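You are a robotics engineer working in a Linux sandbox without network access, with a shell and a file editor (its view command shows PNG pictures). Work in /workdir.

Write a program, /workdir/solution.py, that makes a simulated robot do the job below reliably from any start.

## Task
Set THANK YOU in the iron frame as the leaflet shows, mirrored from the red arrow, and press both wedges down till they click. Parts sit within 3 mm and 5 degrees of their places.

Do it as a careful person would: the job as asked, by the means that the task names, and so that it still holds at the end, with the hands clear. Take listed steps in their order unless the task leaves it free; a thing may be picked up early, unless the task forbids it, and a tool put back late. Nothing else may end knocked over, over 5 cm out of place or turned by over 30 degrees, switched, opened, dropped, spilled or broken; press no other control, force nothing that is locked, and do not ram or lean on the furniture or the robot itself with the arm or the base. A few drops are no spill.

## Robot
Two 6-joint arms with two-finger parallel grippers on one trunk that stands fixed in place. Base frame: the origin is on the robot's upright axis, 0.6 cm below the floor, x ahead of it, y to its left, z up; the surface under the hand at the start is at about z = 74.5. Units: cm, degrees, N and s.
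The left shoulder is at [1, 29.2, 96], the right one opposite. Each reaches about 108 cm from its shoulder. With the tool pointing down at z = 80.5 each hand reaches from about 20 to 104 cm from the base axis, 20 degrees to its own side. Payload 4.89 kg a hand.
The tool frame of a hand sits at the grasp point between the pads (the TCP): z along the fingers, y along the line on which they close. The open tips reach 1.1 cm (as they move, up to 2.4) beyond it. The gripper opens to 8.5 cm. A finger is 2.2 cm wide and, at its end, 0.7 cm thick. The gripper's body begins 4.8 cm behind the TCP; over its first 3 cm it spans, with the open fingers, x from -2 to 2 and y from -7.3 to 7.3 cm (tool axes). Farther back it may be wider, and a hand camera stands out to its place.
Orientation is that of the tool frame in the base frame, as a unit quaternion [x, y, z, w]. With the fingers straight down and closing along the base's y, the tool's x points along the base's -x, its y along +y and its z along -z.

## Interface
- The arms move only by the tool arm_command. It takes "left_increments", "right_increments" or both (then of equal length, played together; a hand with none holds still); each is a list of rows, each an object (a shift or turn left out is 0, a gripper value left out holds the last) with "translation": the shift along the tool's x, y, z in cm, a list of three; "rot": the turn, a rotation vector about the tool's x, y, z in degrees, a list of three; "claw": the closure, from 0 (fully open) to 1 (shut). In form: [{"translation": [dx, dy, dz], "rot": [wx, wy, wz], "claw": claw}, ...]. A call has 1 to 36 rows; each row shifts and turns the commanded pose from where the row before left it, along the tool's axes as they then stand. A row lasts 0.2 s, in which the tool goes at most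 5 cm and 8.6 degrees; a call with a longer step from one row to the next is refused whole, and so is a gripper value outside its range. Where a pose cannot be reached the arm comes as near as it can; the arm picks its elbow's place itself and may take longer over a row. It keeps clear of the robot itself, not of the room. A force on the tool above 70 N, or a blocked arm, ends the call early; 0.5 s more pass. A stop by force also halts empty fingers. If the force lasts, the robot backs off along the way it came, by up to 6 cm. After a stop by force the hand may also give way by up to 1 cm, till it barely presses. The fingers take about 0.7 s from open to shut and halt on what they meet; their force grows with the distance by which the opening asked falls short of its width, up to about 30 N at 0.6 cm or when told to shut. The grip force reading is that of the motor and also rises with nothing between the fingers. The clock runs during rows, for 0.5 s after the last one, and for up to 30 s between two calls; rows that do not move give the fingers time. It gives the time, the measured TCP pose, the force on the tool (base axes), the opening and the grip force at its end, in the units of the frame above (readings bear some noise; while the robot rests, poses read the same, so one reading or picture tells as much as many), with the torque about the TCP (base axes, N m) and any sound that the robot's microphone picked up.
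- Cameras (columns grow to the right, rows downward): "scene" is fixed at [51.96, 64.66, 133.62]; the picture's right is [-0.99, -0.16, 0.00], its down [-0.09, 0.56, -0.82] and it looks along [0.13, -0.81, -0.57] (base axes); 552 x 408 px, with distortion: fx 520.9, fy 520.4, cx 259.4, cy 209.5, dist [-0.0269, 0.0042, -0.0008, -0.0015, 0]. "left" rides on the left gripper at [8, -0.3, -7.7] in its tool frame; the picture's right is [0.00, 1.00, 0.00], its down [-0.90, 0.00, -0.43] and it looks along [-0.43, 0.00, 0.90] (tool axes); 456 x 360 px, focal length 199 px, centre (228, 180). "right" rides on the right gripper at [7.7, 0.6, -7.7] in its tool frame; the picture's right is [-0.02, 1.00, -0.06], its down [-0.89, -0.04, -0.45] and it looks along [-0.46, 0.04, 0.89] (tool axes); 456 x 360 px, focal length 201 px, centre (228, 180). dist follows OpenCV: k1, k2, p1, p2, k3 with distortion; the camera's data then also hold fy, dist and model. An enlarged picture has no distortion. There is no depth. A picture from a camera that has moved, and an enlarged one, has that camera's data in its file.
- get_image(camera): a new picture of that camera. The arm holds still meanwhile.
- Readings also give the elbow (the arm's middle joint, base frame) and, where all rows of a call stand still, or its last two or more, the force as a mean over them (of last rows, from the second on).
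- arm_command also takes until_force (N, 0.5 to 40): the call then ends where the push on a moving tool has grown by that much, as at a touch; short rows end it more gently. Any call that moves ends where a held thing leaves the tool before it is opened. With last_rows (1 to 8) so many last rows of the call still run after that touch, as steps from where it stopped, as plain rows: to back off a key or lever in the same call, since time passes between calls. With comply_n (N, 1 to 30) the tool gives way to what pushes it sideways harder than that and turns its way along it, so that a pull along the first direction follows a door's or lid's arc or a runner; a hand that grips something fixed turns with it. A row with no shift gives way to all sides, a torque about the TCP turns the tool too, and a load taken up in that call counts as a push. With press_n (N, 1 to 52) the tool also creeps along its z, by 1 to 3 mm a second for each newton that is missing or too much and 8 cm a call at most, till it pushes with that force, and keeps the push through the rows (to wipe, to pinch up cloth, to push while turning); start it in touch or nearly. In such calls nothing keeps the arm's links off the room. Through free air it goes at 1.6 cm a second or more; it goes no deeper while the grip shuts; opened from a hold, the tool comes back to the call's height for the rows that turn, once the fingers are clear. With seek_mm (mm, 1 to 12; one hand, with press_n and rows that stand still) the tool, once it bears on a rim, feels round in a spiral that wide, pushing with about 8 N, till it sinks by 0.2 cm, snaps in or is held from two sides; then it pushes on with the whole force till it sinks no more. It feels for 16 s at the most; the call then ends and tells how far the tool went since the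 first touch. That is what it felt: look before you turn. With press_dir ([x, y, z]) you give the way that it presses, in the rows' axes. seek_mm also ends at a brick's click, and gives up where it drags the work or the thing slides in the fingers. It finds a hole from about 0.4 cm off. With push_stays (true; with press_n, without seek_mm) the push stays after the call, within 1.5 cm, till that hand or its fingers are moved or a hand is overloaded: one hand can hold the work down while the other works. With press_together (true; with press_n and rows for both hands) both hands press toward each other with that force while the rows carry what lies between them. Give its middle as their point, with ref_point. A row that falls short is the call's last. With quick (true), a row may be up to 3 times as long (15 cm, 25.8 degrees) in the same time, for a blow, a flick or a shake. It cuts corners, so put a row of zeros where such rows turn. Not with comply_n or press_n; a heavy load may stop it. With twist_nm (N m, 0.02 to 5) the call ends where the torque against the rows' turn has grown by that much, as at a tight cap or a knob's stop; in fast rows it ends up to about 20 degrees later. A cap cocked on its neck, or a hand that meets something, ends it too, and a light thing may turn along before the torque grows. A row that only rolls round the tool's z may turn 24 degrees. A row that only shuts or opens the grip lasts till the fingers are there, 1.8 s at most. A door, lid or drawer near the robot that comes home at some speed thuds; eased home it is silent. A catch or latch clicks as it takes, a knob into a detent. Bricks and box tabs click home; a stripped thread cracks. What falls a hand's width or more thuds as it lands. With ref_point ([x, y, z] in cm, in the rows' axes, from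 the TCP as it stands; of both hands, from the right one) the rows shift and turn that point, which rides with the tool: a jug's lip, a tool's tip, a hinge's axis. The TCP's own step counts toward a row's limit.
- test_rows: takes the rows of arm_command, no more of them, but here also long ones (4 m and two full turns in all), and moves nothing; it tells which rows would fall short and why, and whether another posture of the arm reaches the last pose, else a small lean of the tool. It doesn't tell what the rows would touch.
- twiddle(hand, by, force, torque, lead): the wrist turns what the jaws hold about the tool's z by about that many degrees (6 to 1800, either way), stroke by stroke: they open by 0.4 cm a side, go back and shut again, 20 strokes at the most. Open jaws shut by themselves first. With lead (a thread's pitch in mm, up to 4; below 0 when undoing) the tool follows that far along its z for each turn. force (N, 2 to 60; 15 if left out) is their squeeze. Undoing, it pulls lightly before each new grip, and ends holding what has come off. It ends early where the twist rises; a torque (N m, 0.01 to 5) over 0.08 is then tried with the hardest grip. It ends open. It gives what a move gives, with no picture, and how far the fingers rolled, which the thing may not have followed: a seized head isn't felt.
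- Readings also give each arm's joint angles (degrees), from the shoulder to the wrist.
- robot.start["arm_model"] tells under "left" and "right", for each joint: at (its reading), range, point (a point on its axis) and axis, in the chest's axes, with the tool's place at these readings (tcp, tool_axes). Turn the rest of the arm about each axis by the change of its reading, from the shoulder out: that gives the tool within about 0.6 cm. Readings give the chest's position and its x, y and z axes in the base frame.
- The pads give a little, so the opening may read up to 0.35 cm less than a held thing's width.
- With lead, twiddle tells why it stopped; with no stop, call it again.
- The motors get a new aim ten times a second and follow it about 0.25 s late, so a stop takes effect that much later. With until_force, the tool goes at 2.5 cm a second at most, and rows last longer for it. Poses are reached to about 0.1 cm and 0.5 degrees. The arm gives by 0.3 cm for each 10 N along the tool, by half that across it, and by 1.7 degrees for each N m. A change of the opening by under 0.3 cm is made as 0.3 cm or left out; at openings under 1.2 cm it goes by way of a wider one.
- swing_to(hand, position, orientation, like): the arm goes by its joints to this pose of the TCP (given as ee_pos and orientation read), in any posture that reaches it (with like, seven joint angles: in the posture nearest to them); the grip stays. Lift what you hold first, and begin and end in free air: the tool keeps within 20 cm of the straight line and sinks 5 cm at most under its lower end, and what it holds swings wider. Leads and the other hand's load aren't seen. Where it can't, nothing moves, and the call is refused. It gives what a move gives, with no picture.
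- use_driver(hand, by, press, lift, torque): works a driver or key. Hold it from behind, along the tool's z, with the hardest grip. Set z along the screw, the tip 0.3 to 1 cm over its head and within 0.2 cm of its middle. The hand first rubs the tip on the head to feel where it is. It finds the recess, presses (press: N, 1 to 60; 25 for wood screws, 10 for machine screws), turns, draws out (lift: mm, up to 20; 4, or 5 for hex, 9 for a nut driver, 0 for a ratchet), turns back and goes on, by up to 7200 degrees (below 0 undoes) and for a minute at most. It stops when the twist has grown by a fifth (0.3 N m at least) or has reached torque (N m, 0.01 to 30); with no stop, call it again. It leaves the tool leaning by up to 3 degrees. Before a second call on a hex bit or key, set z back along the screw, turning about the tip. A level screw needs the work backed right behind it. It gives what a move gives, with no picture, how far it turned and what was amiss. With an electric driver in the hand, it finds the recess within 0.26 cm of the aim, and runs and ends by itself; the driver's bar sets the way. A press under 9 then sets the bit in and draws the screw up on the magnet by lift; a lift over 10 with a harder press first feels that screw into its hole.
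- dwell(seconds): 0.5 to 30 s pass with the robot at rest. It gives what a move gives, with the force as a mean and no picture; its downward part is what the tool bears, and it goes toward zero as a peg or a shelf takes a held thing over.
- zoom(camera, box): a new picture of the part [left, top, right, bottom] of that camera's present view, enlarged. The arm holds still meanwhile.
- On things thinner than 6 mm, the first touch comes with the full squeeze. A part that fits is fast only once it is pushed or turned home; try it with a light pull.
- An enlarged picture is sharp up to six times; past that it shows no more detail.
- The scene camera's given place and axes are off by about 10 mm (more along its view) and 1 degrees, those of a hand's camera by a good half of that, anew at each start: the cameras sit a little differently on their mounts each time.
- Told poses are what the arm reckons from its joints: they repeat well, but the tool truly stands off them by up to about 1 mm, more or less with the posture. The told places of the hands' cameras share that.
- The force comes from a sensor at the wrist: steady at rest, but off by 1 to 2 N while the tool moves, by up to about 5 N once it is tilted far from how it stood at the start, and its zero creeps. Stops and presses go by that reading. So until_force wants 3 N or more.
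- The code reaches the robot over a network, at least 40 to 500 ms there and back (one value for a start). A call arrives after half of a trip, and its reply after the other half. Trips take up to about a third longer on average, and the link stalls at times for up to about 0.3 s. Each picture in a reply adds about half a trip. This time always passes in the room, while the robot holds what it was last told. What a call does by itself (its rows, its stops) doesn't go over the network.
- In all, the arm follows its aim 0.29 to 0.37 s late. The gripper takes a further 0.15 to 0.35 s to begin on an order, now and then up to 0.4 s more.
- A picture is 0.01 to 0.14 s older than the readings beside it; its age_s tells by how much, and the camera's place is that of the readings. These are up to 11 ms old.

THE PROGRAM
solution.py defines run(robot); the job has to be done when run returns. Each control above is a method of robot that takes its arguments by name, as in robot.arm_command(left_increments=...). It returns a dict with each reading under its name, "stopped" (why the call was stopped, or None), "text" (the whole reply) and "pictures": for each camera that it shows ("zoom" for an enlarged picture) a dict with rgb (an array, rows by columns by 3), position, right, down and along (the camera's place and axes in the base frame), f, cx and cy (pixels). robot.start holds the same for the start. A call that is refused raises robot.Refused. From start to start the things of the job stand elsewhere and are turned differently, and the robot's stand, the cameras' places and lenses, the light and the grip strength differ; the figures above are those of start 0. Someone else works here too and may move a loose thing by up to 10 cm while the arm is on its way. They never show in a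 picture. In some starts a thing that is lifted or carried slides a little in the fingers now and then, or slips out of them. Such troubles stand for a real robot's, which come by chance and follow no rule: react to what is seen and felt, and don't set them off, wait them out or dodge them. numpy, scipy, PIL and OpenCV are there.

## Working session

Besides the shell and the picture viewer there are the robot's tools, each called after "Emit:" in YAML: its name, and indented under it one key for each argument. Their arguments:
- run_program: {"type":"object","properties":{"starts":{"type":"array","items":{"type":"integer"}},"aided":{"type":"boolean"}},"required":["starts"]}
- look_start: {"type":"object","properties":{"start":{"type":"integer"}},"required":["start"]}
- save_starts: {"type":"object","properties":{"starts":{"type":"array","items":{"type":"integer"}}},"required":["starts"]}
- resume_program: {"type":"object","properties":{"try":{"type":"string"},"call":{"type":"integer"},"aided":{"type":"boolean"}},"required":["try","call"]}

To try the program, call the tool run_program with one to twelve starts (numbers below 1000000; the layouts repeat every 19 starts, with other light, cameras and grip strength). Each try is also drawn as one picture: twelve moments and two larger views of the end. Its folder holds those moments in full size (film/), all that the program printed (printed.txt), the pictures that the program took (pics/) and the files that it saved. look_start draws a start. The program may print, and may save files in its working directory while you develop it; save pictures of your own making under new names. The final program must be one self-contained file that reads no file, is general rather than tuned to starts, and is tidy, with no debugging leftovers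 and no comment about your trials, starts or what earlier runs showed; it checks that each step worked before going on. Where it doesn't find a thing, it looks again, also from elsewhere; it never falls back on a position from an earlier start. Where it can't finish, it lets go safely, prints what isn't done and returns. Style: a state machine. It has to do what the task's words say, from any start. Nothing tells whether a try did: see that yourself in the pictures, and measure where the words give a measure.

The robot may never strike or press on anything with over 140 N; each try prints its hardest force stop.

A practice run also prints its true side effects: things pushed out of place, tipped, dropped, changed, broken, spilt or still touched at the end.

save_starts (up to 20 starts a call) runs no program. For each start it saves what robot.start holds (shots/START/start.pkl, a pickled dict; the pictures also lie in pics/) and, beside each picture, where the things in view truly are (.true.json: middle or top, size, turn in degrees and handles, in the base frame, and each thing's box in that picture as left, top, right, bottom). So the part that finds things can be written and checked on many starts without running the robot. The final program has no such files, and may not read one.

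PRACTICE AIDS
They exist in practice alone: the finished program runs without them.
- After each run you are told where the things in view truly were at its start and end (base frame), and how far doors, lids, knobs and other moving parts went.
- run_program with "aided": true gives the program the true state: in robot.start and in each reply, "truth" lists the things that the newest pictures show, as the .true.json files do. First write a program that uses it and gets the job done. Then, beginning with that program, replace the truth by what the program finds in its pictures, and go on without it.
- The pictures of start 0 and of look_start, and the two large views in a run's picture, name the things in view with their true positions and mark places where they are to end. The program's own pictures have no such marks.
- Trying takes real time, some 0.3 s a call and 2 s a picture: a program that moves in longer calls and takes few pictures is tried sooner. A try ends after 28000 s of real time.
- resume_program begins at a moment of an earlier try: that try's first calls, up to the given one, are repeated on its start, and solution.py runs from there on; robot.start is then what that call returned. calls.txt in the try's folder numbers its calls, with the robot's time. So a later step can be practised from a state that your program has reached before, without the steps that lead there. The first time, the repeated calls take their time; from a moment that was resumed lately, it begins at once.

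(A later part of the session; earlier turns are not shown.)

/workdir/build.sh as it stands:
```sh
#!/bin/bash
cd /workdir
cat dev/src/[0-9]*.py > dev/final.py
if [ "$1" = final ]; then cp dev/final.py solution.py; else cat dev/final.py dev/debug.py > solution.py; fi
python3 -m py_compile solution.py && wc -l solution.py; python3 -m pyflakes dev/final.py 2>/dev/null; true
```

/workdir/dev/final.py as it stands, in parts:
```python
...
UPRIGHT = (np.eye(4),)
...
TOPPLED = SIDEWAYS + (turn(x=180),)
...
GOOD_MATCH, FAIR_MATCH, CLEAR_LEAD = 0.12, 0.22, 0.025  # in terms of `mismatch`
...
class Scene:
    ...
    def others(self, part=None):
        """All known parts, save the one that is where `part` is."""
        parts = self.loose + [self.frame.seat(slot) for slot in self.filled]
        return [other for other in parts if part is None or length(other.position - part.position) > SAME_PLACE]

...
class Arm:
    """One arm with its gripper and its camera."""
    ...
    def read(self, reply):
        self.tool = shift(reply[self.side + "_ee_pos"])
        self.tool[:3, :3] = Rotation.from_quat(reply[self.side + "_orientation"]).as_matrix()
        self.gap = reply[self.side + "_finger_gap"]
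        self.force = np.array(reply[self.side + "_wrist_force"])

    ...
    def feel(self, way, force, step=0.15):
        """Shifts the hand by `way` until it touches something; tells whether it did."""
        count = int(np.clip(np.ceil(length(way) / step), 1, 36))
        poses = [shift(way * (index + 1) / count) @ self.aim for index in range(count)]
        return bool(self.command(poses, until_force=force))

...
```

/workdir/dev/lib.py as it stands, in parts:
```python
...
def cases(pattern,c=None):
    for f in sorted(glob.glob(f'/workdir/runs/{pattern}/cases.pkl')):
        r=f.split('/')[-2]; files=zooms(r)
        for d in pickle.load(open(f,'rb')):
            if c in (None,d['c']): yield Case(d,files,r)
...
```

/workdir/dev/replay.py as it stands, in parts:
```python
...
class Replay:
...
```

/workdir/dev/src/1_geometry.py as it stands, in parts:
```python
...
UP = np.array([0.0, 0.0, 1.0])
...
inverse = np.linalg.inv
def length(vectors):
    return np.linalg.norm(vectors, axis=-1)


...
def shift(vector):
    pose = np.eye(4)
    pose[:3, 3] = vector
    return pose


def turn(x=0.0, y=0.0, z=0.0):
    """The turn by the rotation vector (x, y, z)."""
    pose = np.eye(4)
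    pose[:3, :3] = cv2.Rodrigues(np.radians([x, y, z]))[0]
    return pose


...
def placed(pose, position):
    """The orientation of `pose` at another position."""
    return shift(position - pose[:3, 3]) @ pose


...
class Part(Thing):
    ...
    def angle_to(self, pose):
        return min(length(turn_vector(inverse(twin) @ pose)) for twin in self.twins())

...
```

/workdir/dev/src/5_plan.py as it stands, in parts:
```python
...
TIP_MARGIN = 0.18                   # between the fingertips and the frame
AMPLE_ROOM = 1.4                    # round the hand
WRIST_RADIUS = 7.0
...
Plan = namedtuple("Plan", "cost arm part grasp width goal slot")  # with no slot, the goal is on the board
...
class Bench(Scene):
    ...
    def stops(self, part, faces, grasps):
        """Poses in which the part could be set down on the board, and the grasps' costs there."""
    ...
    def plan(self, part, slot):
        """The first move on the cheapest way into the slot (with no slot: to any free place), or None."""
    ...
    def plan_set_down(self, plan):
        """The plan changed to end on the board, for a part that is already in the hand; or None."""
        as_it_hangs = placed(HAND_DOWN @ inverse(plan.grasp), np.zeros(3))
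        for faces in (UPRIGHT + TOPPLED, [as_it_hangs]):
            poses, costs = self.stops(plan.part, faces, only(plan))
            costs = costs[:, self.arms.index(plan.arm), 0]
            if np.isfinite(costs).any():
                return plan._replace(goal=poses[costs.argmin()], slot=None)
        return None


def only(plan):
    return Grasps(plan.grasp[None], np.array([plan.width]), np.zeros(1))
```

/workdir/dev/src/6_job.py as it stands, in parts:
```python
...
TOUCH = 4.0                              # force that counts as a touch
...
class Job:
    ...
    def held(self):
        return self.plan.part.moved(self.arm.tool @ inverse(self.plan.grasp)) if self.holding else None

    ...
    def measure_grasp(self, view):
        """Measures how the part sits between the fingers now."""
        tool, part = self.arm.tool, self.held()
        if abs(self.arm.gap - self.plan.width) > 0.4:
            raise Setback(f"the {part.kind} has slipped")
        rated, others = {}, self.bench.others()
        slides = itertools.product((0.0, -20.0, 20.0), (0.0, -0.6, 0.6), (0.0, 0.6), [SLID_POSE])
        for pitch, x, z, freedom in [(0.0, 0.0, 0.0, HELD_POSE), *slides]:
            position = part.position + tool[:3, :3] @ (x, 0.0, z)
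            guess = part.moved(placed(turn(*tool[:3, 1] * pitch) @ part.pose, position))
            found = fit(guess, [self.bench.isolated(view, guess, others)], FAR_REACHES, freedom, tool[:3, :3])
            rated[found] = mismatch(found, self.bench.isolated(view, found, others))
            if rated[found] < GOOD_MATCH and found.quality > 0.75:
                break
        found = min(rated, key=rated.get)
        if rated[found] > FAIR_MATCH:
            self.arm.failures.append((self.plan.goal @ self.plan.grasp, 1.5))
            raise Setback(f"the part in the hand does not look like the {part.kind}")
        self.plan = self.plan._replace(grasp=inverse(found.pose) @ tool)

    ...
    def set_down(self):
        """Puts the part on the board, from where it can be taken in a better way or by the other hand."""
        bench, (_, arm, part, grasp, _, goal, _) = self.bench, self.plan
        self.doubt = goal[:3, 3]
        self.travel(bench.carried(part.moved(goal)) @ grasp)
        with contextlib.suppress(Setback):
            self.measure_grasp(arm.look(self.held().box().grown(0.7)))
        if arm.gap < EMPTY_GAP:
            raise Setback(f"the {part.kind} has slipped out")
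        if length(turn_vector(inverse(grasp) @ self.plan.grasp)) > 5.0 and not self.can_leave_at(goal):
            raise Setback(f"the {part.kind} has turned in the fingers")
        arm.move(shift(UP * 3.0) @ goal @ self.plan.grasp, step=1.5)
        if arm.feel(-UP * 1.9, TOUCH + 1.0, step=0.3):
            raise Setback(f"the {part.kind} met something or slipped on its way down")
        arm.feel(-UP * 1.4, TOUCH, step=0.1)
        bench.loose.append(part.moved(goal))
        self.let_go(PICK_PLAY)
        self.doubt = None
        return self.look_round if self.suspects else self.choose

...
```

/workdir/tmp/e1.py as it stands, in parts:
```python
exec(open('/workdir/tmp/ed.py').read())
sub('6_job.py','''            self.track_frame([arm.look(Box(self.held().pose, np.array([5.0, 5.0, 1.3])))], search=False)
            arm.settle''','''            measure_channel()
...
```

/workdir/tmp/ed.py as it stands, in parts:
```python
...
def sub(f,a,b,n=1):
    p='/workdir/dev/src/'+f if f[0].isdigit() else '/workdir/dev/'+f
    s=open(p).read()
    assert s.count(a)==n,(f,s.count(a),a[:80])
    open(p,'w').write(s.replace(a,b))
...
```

View /workdir/tmp/a.png

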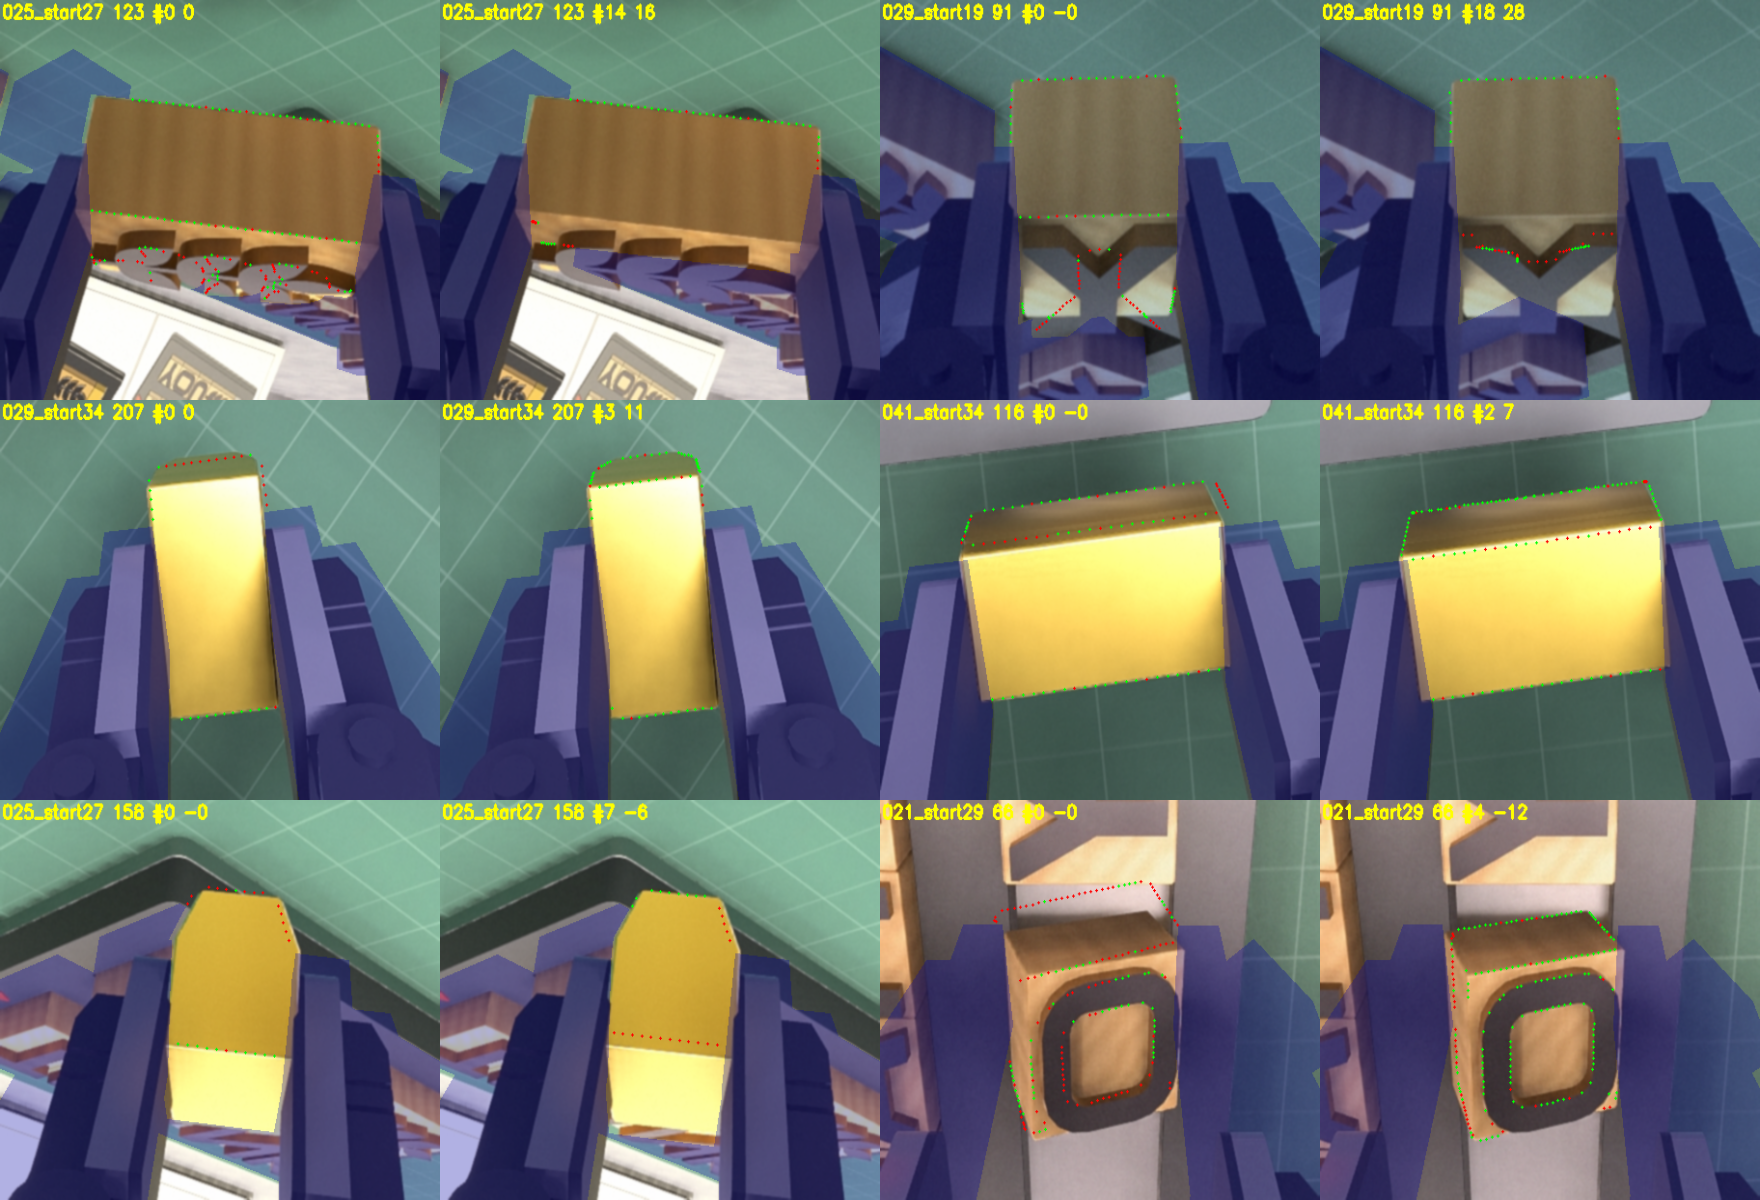

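```bash
cd /workdir && grep -n "def unlikeliness\|for faces, rise" dev/src/*.py; cat > tmp/sd.py <<'EOF'
exec(open('/workdir/dev/lib.py').read())
rng=np.random.default_rng(0); bad=n=0
for run in ('041_start75','041_start61','041_start70','040_start42','040_start37','040_start28'):
    R=Replay('/workdir/runs/'+run,0); arms=[Arm(R,'right'),Arm(R,'left')]
    for c in cases(run,'grasp'):
        if c.gap<1: continue
        c.S.arms=arms
        for k in range(2):
            arm=arms[k]
            inhand=inverse(c.tool)@c.held.pose
            d=np.array([rng.uniform(-1.3,1.3),0,rng.uniform(-1.3,1.0)]); a=rng.uniform(-40,40)
            inhand=placed(turn(y=a)@inhand,inhand[:3,3]+d)
            p=c.S.plan_set_down(Plan(0,arm,c.held,inverse(inhand),c.gap,None,None)); n+=1
            if p is None: bad+=1; bad<8 and sys.stdout.write(f'{run} {c.held.kind} {arm.side} {d} {a:.0f}\n')
sys.stdout.write(f'{bad} of {n}\n')
EOF
python3 tmp/sd.py
python3 - <<'EOF'
exec(open('tmp/ed.py').read())
sub('5_plan.py','''        for faces in (UPRIGHT + TOPPLED, [as_it_hangs]):
            poses, costs = self.stops(plan.part, faces, only(plan))
            costs = costs[:, self.arms.index(plan.arm), 0]
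            if np.isfinite(costs).any():
                return plan._replace(goal=poses[costs.argmin()], slot=None)
''','''        for faces, rise in ((UPRIGHT + TOPPLED, 0.0), ([as_it_hangs], 0.0), ([as_it_hangs], TIPS_FIRST)):
            poses, costs = self.stops(plan.part, faces, only(plan._replace(grasp=plan.grasp @ shift(-UP * rise))))
            costs = costs[:, self.arms.index(plan.arm), 0]
            if np.isfinite(costs).any():
                return plan._replace(goal=shift(UP * rise) @ poses[costs.argmin()], slot=None)
''')
sub('5_plan.py','''AMPLE_ROOM = 1.4 ''','''TIPS_FIRST = 1.5                    # how far the fingertips may reach below a part that has slid up between them
AMPLE_ROOM = 1.4 ''')
sub('6_job.py','''        arm.feel(-UP * 1.4, TOUCH, step=0.1)
''','''        arm.feel(-UP * (1.4 + TIPS_FIRST), TOUCH, step=0.1)
''')
sub('6_job.py','''        rated, others = {}, self.bench.others()
        slides =''','''        rated, others = {}, self.bench.others()

        def unlikeliness(found):
            """One view tells little about a turn or a shift in depth, so these have to fit clearly better."""
            change = 0.005 * found.angle_to(part.pose) + 0.02 * length(found.position - part.position)
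            return rated[found] - 0.1 * found.quality + change

        slides =''')
sub('6_job.py','''        found = min(rated, key=rated.get)
        if rated[found] > FAIR_MATCH:''','''        found = min(rated, key=unlikeliness)
        if rated[found] > FAIR_MATCH:''')
EOF
python3 tmp/sd.py; ./build.sh
```

```text
041_start75 wedge right [-0.43  0.   -0.95] -4
041_start61 wedge right [ 1.15  0.   -1.01] 29
040_start42 wedge left [-0.39  0.   -0.91] -9
040_start37 T right [ 1.15  0.   -0.84] 1
040_start28 T right [ 0.65  0.   -1.1 ] -6
040_start28 H right [-1.05  0.   -1.29] -14
6 of 154
0 of 154
1927 solution.py
```

Emit:
run_program:
  starts: [86,75,77,61,42,85]

```text
start 86: the program ran to its end; ended at 825 s after 374 calls; force stops 0; side effects: none; picture: runs/044_start86/film.png
truly, at the start (base frame, cm): letter t block middle [51.9, 8.5, 75.1], turned 178.0 degrees; letter h block middle [66.1, 41.1, 75.9], turned -40.0 degrees; letter a block middle [51.0, 15.7, 75.5], turned -11.0 degrees; letter n block middle [65.8, 33.5, 75.9], turned 93.0 degrees; letter k block middle [57.1, -8.5, 75.9], turned 107.0 degrees; letter y block middle [56.2, 3.9, 75.9], turned -40.0 degrees; letter o block middle [83.8, -12.3, 75.9], turned 51.0 degrees; letter u block middle [61.1, 47.4, 75.9], turned -165.0 degrees; sprig block middle [54.5, 38.4, 75.9], turned 6.0 degrees; brass wedge middle [78.9, 2.6, 75.8], turned 158.0 degrees; brass wedge middle [76.7, -14.7, 75.8], turned 93.0 degrees; letter l block middle [74.1, 32.3, 76.0], turned -80.0 degrees; iron type frame middle [67.9, 15.4, 75.5], turned -85.0 degrees; greeting leaflet middle [95.3, 20.3, 87.2], turned -85.0 degrees; green project board middle [67.4, 15.4, 74.3], turned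 -85.0 degrees; letter e block middle [69.5, -0.8, 75.9], turned -87.0 degrees
truly, at the end (base frame, cm): letter t block middle [71.3, 8.8, 76.4], turned -85.0 degrees; letter h block middle [71.1, 11.3, 76.4], turned -85.0 degrees; letter a block middle [70.7, 14.3, 76.4], turned -84.0 degrees; letter n block middle [70.5, 17.4, 76.4], turned 96.0 degrees; letter k block middle [70.2, 20.3, 76.4], turned -84.0 degrees; letter y block middle [66.0, 8.4, 76.4], turned -85.0 degrees; letter o block middle [65.6, 11.3, 76.4], turned -85.0 degrees; letter u block middle [65.4, 14.4, 76.4], turned -85.0 degrees; sprig block middle [64.9, 18.6, 76.4], turned -85.0 degrees; brass wedge middle [70.0, 22.7, 76.3], turned 95.0 degrees; brass wedge middle [64.6, 22.1, 76.3], turned -85.0 degrees
Setback in pick: the A does not lie as it did
THANK YOU is set, and both wedges have clicked.

start 75: the program ran to its end; ended at 634 s after 349 calls; force stops 0; side effects: none; picture: runs/044_start75/film.png
truly, at the start (base frame, cm): letter t block middle [53.7, -37.6, 75.7], turned 111.0 degrees; letter h block middle [91.3, -5.3, 75.4], turned 12.0 degrees; letter a block middle [52.0, -45.3, 75.7], turned 103.0 degrees; letter n block middle [77.7, -58.4, 75.7], turned -95.0 degrees; letter k block middle [63.4, -1.3, 75.7], turned -47.0 degrees; letter y block middle [74.5, 8.7, 75.7], turned -99.0 degrees; letter o block middle [63.9, -46.7, 75.7], turned 7.0 degrees; letter u block middle [59.3, -53.7, 75.7], turned -51.0 degrees; sprig block middle [60.1, -14.3, 75.7], turned -54.0 degrees; brass wedge middle [85.9, -22.1, 75.6], turned -29.0 degrees; brass wedge middle [80.5, -40.8, 75.6], turned -105.0 degrees; letter l block middle [82.5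, -9.9, 75.6], turned -97.0 degrees; iron type frame middle [71.4, -24.3, 75.3], turned -102.0 degrees; green project board middle [71.0, -24.2, 74.1], turned -102.0 degrees; letter e block middle [68.0, -40.4, 75.6], turned -104.0 degrees
truly, at the end (base frame, cm): letter t block middle [72.7, -31.9, 76.2], turned -102.0 degrees; letter h block middle [73.2, -29.3, 76.2], turned -102.0 degrees; letter a block middle [73.9, -26.3, 76.2], turned -102.0 degrees; letter n block middle [74.6, -23.1, 76.2], turned -102.0 degrees; letter k block middle [75.3, -20.0, 76.2], turned -102.0 degrees; letter y block middle [67.2, -30.6, 76.2], turned -102.0 degrees; letter o block middle [67.9, -27.6, 76.2], turned -102.0 degrees; letter u block middle [68.5, -24.5, 76.2], turned -102.0 degrees; sprig block middle [69.5, -20.3, 76.2], turned -102.0 degrees; brass wedge middle [70.3, -16.6, 76.1], turned -102.0 degrees; brass wedge middle [75.7, -17.7, 76.1], turned 78.0 degrees
THANK YOU is set, and both wedges have clicked.

start 77: the program ran to its end; ended at 776 s after 394 calls; force stops 0; side effects: none; picture: runs/044_start77/film.png
truly, at the start (base frame, cm): letter t block middle [72.7, -23.0, 75.8], turned -119.0 degrees; letter h block middle [60.8, 10.8, 75.8], turned 107.0 degrees; letter a block middle [92.3, -12.7, 75.8], turned 111.0 degrees; letter n block middle [88.6, 23.9, 75.5], turned -16.0 degrees; letter k block middle [64.9, -1.0, 75.8], turned 37.0 degrees; letter y block middle [87.1, -6.3, 75.8], turned 84.0 degrees; letter o block middle [62.0, 23.7, 75.8], turned 105.0 degrees; letter u block middle [73.8, -15.3, 75.8], turned 154.0 degrees; sprig block middle [58.5, 34.8, 75.8], turned -46.0 degrees; brass wedge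 middle [80.9, -22.7, 75.7], turned 139.0 degrees; brass wedge middle [89.1, -23.5, 75.7], turned -34.0 degrees; letter l block middle [80.0, 25.6, 75.8], turned -71.0 degrees; iron type frame middle [76.2, 7.8, 75.4], turned -76.0 degrees; green project board middle [75.7, 7.7, 74.2], turned -76.0 degrees; letter e block middle [80.1, -8.2, 75.7], turned -78.0 degrees
truly, at the end (base frame, cm): letter t block middle [80.8, 1.4, 76.3], turned -76.0 degrees; letter h block middle [80.0, 4.0, 76.3], turned 104.0 degrees; letter a block middle [79.3, 7.1, 76.3], turned -76.0 degrees; letter n block middle [78.6, 10.4, 76.3], turned 103.0 degrees; letter k block middle [77.8, 13.4, 76.3], turned -77.0 degrees; letter y block middle [75.1, 0.1, 76.3], turned -77.0 degrees; letter o block middle [74.4, 3.1, 76.3], turned 103.0 degrees; letter u block middle [73.6, 6.3, 76.3], turned -77.0 degrees; sprig block middle [72.5, 10.6, 76.3], turned -77.0 degrees; brass wedge middle [77.2, 15.8, 76.2], turned -76.0 degrees; brass wedge middle [71.6, 14.4, 76.2], turned -77.0 degrees
Setback in bring: stopped in row 5 (left hand): the held thing left the tool; the commanded pose is now the measured one
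THANK YOU is set, and both wedges have clicked.

start 61: the program ran to its end; ended at 969 s after 432 calls; force stops 0; side effects: none; picture: runs/044_start61/film.png
truly, at the start (base frame, cm): letter t block middle [61.3, -29.5, 75.6], turned 116.0 degrees; letter h block middle [76.4, 35.4, 75.6], turned 178.0 degrees; letter a block middle [75.5, -31.0, 75.6], turned 136.0 degrees; letter n block middle [54.7, 5.3, 75.6], turned -97.0 degrees; letter k block middle [80.9, -1.8, 75.3], turned -35.0 degrees; letter y block middle [81.9, 14.6, 75.2], turned -101.0 degrees; letter o block middle [61.1, -20.2, 75.6], turned 45.0 degrees; letter u block middle [50.2, 14.5, 74.8], turned 129.0 degrees; sprig block middle [58.9, 30.7, 75.6], turned 161.0 degrees; brass wedge middle [52.5, -2.9, 75.5], turned 1.0 degrees; brass wedge middle [80.9, -8.7, 74.6], turned -17.0 degrees; letter e block middle [65.3, -11.4, 75.6], turned -95.0 degrees; letter l block middle [74.7, 20.8, 75.6], turned -88.0 degrees; iron type frame middle [66.2, 4.9, 75.2], turned -93.0 degrees; green project board middle [65.8, 4.9, 74.1], turned -93.0 degrees
truly, at the end (base frame, cm): letter t block middle [68.5, -2.0, 76.1], turned -93.0 degrees; letter h block middle [68.7, 0.5, 76.1], turned 86.0 degrees; letter a block middle [68.9, 3.5, 76.1], turned -93.0 degrees; letter n block middle [69.0, 6.5, 76.1], turned -93.0 degrees; letter k block middle [69.2, 9.4, 76.1], turned -94.0 degrees; letter y block middle [63.2, -1.5, 76.1], turned -93.0 degrees; letter o block middle [63.4, 1.3, 76.1], turned -93.0 degrees; letter u block middle [63.6, 4.3, 76.1], turned -93.0 degrees; sprig block middle [63.9, 8.4, 76.1], turned -93.0 degrees; brass wedge middle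 [69.3, 11.6, 76.0], turned -93.0 degrees; brass wedge middle [64.1, 12.0, 76.0], turned -92.0 degrees
Setback in pick: the fingers did not get hold of the H
Setback in pick: the K does not lie as it did
THANK YOU is set, and both wedges have clicked.

start 42: the program ran to its end; ended at 868 s after 420 calls; force stops 0; side effects: none; picture: runs/044_start42/film.png
truly, at the start (base frame, cm): letter t block middle [61.2, -29.5, 75.6], turned 116.0 degrees; letter h block middle [76.4, 35.4, 75.6], turned 178.0 degrees; letter a block middle [75.5, -31.1, 75.6], turned 136.0 degrees; letter n block middle [54.7, 5.3, 75.6], turned -97.0 degrees; letter k block middle [80.8, -1.7, 75.2], turned -33.0 degrees; letter y block middle [81.8, 14.6, 75.2], turned -100.0 degrees; letter o block middle [61.1, -20.2, 75.6], turned 45.0 degrees; letter u block middle [50.2, 14.5, 74.8], turned 129.0 degrees; sprig block middle [58.9, 30.7, 75.6], turned 161.0 degrees; brass wedge middle [52.5, -2.9, 75.5], turned 1.0 degrees; brass wedge middle [81.0, -8.9, 74.6], turned -14.0 degrees; iron type frame middle [66.2, 4.9, 75.2], turned -93.0 degrees; green project board middle [65.8, 4.9, 74.1], turned -93.0 degrees; letter e block middle [65.3, -11.4, 75.6], turned -95.0 degrees; letter l block middle [74.7, 20.7, 75.6], turned -88.0 degrees
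truly, at the end (base frame, cm): letter t block middle [68.4, -2.0, 76.1], turned -93.0 degrees; letter h block middle [68.6, 0.5, 76.1], turned 87.0 degrees; letter a block middle [68.8, 3.4, 76.1], turned -94.0 degrees; letter n block middle [69.0, 6.5, 76.1], turned -94.0 degrees; letter k block middle [69.1, 9.4, 76.1], turned -93.0 degrees; letter y block middle [63.2, -1.6, 76.1], turned -93.0 degrees; letter o block middle [63.4, 1.3, 76.1], turned -93.0 degrees; letter u block middle [63.5, 4.3, 76.1], turned -93.0 degrees; sprig block middle [63.8, 8.4, 76.1], turned -93.0 degrees; brass wedge middle [69.3, 11.6, 76.0], turned -93.0 degrees; brass wedge middle [64.0, 11.9, 76.0], turned -94.0 degrees
Setback in set_down: stopped in row 5 (right hand): the held thing left the tool; the commanded pose is now the measured one
THANK YOU is set, and both wedges have clicked.

start 85: the program ran to its end; ended at 731 s after 369 calls; force stops 0; side effects: none; picture: runs/044_start85/film.png
truly, at the start (base frame, cm): letter t block middle [54.4, -12.2, 76.0], turned 178.0 degrees; letter h block middle [51.0, -18.8, 76.0], turned 146.0 degrees; letter a block middle [53.2, 36.3, 76.0], turned 38.0 degrees; letter n block middle [45.6, 11.0, 75.6], turned 162.0 degrees; letter k block middle [72.4, 17.0, 76.0], turned 168.0 degrees; letter y block middle [45.4, 31.2, 75.6], turned -169.0 degrees; letter o block middle [69.7, -19.0, 76.0], turned -27.0 degrees; letter u block middle [76.2, -10.3, 76.0], turned -86.0 degrees; sprig block middle [56.3, 46.2, 75.7], turned -17.0 degrees; brass wedge middle [63.9, -12.0, 75.9], turned -129.0 degrees; brass wedge middle [76.7, -17.2, 75.9], turned 63.0 degrees; letter e block middle [63.0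, -5.7, 76.0], turned -90.0 degrees; iron type frame middle [62.4, 10.2, 75.6], turned -88.0 degrees; green project board middle [61.9, 10.2, 74.5], turned -88.0 degrees; letter l block middle [69.3, 26.4, 76.0], turned -83.0 degrees; greeting leaflet middle [88.9, 15.4, 87.4], turned -86.0 degrees
truly, at the end (base frame, cm): letter t block middle [65.3, 3.6, 76.4], turned -88.0 degrees; letter h block middle [65.1, 6.1, 76.4], turned 92.0 degrees; letter a block middle [65.0, 9.0, 76.4], turned -87.0 degrees; letter n block middle [64.9, 12.1, 76.4], turned -88.0 degrees; letter k block middle [64.8, 14.9, 76.4], turned -88.0 degrees; letter y block middle [60.0, 3.5, 76.4], turned -88.0 degrees; letter o block middle [59.9, 6.4, 76.4], turned -88.0 degrees; letter u block middle [59.7, 9.4, 76.4], turned -87.0 degrees; sprig block middle [59.6, 13.4, 76.4], turned -88.0 degrees; brass wedge middle [64.7, 17.2, 76.3], turned -88.0 degrees; brass wedge middle [59.5, 17.0, 76.3], turned -89.0 degrees
Setback in pick: the Y does not lie as it did
THANK YOU is set, and both wedges have clicked.
```

```bash
cd /workdir && grep -h "grasp change" runs/044_*/log.txt | python3 -c "
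import sys,re,numpy as np
A=np.array([[float(x) for x in re.findall(r'-?\d+\.\d*',l)[:6]] for l in sys.stdin]); print(len(A)); print(np.sort(np.abs(A[:,4]))[-8:], np.sort(np.linalg.norm(A[:,:3],axis=1))[-8:].round(2))"; grep -c "      press 6" runs/044_*/log.txt; ./build.sh final; awk 'length>120' solution.py | wc -l; cp solution.py dev/versions/v045.py; cat tmp/meas.py; cat tmp/last.py
```

```text
72
[0.05 0.05 0.05 0.06 0.07 0.07 0.09 3.24] [0.19 0.21 0.21 0.24 0.26 0.28 0.48 0.53]
runs/044_start42/log.txt:0
runs/044_start61/log.txt:0
runs/044_start75/log.txt:0
runs/044_start77/log.txt:0
runs/044_start85/log.txt:0
runs/044_start86/log.txt:0
1828 solution.py
0
import sys,numpy as np
sys.path.insert(0,'/workdir/dev'); import final as S
def check(n,frame,pts):
    pts=np.array(pts).reshape(-1,2); best=None
    slots=np.array([(s.x,s.y) for s in S.SLOTS])
    a=np.radians(frame[2]); R=np.array([[np.cos(a),-np.sin(a)],[np.sin(a),np.cos(a)]])
    loc=(pts-frame[:2])@R
    if loc[9,1]<0: loc[[9,10]]=loc[[10,9]]
    k=(loc*slots).sum()/(slots**2).sum()
    e=loc-k*slots
    print(n,'scale %.3f'%k,'worst mm %.1f'%(10*np.linalg.norm(e,axis=1).max()),'mean shift',np.round(10*e.mean(0),1),'worst w/o shift %.1f'%(10*np.linalg.norm(e-e.mean(0),axis=1).max()))
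if __name__=='__main__':
    check(39,(76.2,7.8,-76.5),[80.7,1.3,80.2,4.0,79.4,7.1,78.6,10.4,77.9,13.4,75.1,0.1,74.5,3.2,73.7,6.4,72.6,10.6,77.3,15.8,71.7,14.5])
    check(40,(65.7,-2.4,-96),[67.9,-9.8,68.1,-7.1,68.4,-4.0,68.8,-0.8,69.1,2.3,62.3,-9.1,62.6,-6.1,62.9,-2.9,63.3,1.3,63.7,5.1,69.3,4.6])
    check(41,(61.0,13.1,-84),[64.3,6.8,64.0,9.2,63.8,12.1,63.5,15.1,63.2,18.0,59.1,6.4,58.9,9.2,58.5,12.2,58.2,16.1,57.8,19.6,63.0,20.1])
    check(42,(66.2,4.9,-93),[68.5,-2.1,68.6,0.4,68.8,3.3,69.0,6.4,69.1,9.3,63.2,-1.6,63.4,1.2,63.6,4.2,63.8,8.2,69.3,11.5,64.0,11.9])
    check(43,(51.5,-39.8,-121),[50.3,-47.0,51.6,-44.8,53.2,-42.3,54.8,-39.6,56.3,-37.1,45.8,-44.2,47.3,-41.7,48.9,-39.0,51.0,-35.5,52.8,-32.4,57.4,-35.1])
    check(44,(72.0,9.0,-78),[76.4,2.6,75.8,5.2,75.1,8.2,74.5,11.4,73.8,14.5,70.8,1.5,70.1,4.5,69.4,7.7,68.5,11.9,73.3,16.8,67.8,15.7])
    check(45,(69.4,4.0,-90),[72.4,-3.5,72.4,-0.8,72.4,2.4,72.4,5.8,72.4,9.0,66.5,-3.4,66.6,-0.2,66.6,3.1,66.6,7.6,66.5,11.6,72.4,11.6])
    check(46,(73.9,-1.1,-104),[74.9,-8.6,75.5,-6.0,76.3,-3.1,77.0,0.1,77.8,3.0,69.5,-7.1,70.3,-4.2,71.1,-1.1,72.1,2.9,78.4,5.3,73.0,6.6])
    check(47,(62.4,10.2,-88),[65.3,3.6,65.2,6.1,65.1,9.0,65.0,12.0,64.8,15.0,60.1,3.5,59.9,6.3,59.9,9.3,59.7,13.3,64.7,17.1,59.5,16.9])
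    check(48,(67.9,15.4,-85),[71.3,8.8,71.0,11.3,70.8,14.2,70.5,17.4,70.2,20.3,65.9,8.4,65.7,11.3,65.3,14.4,64.9,18.5,70.0,22.6,64.6,22.2])
import sys,glob,cv2,numpy as np
tiles=[]
for d in sorted(glob.glob(f'runs/{sys.argv[1]}_start*')):
    p=sorted(glob.glob(d+'/pics/*.png'))[-1]
    im=cv2.imread(p); s=min(400/im.shape[1],330/im.shape[0]); im=cv2.resize(im,None,fx=s,fy=s,interpolation=cv2.INTER_AREA)
    t=np.zeros((330,400,3),np.uint8); t[:im.shape[0],:im.shape[1]]=im
    cv2.putText(t,d.split('start')[1],(5,25),0,0.9,(0,255,255),2); tiles.append(t)
while len(tiles)%4: tiles.append(tiles[0]*0)
cv2.imwrite('tmp/last.png',np.vstack([np.hstack(tiles[i:i+4]) for i in range(0,len(tiles),4)]))
```

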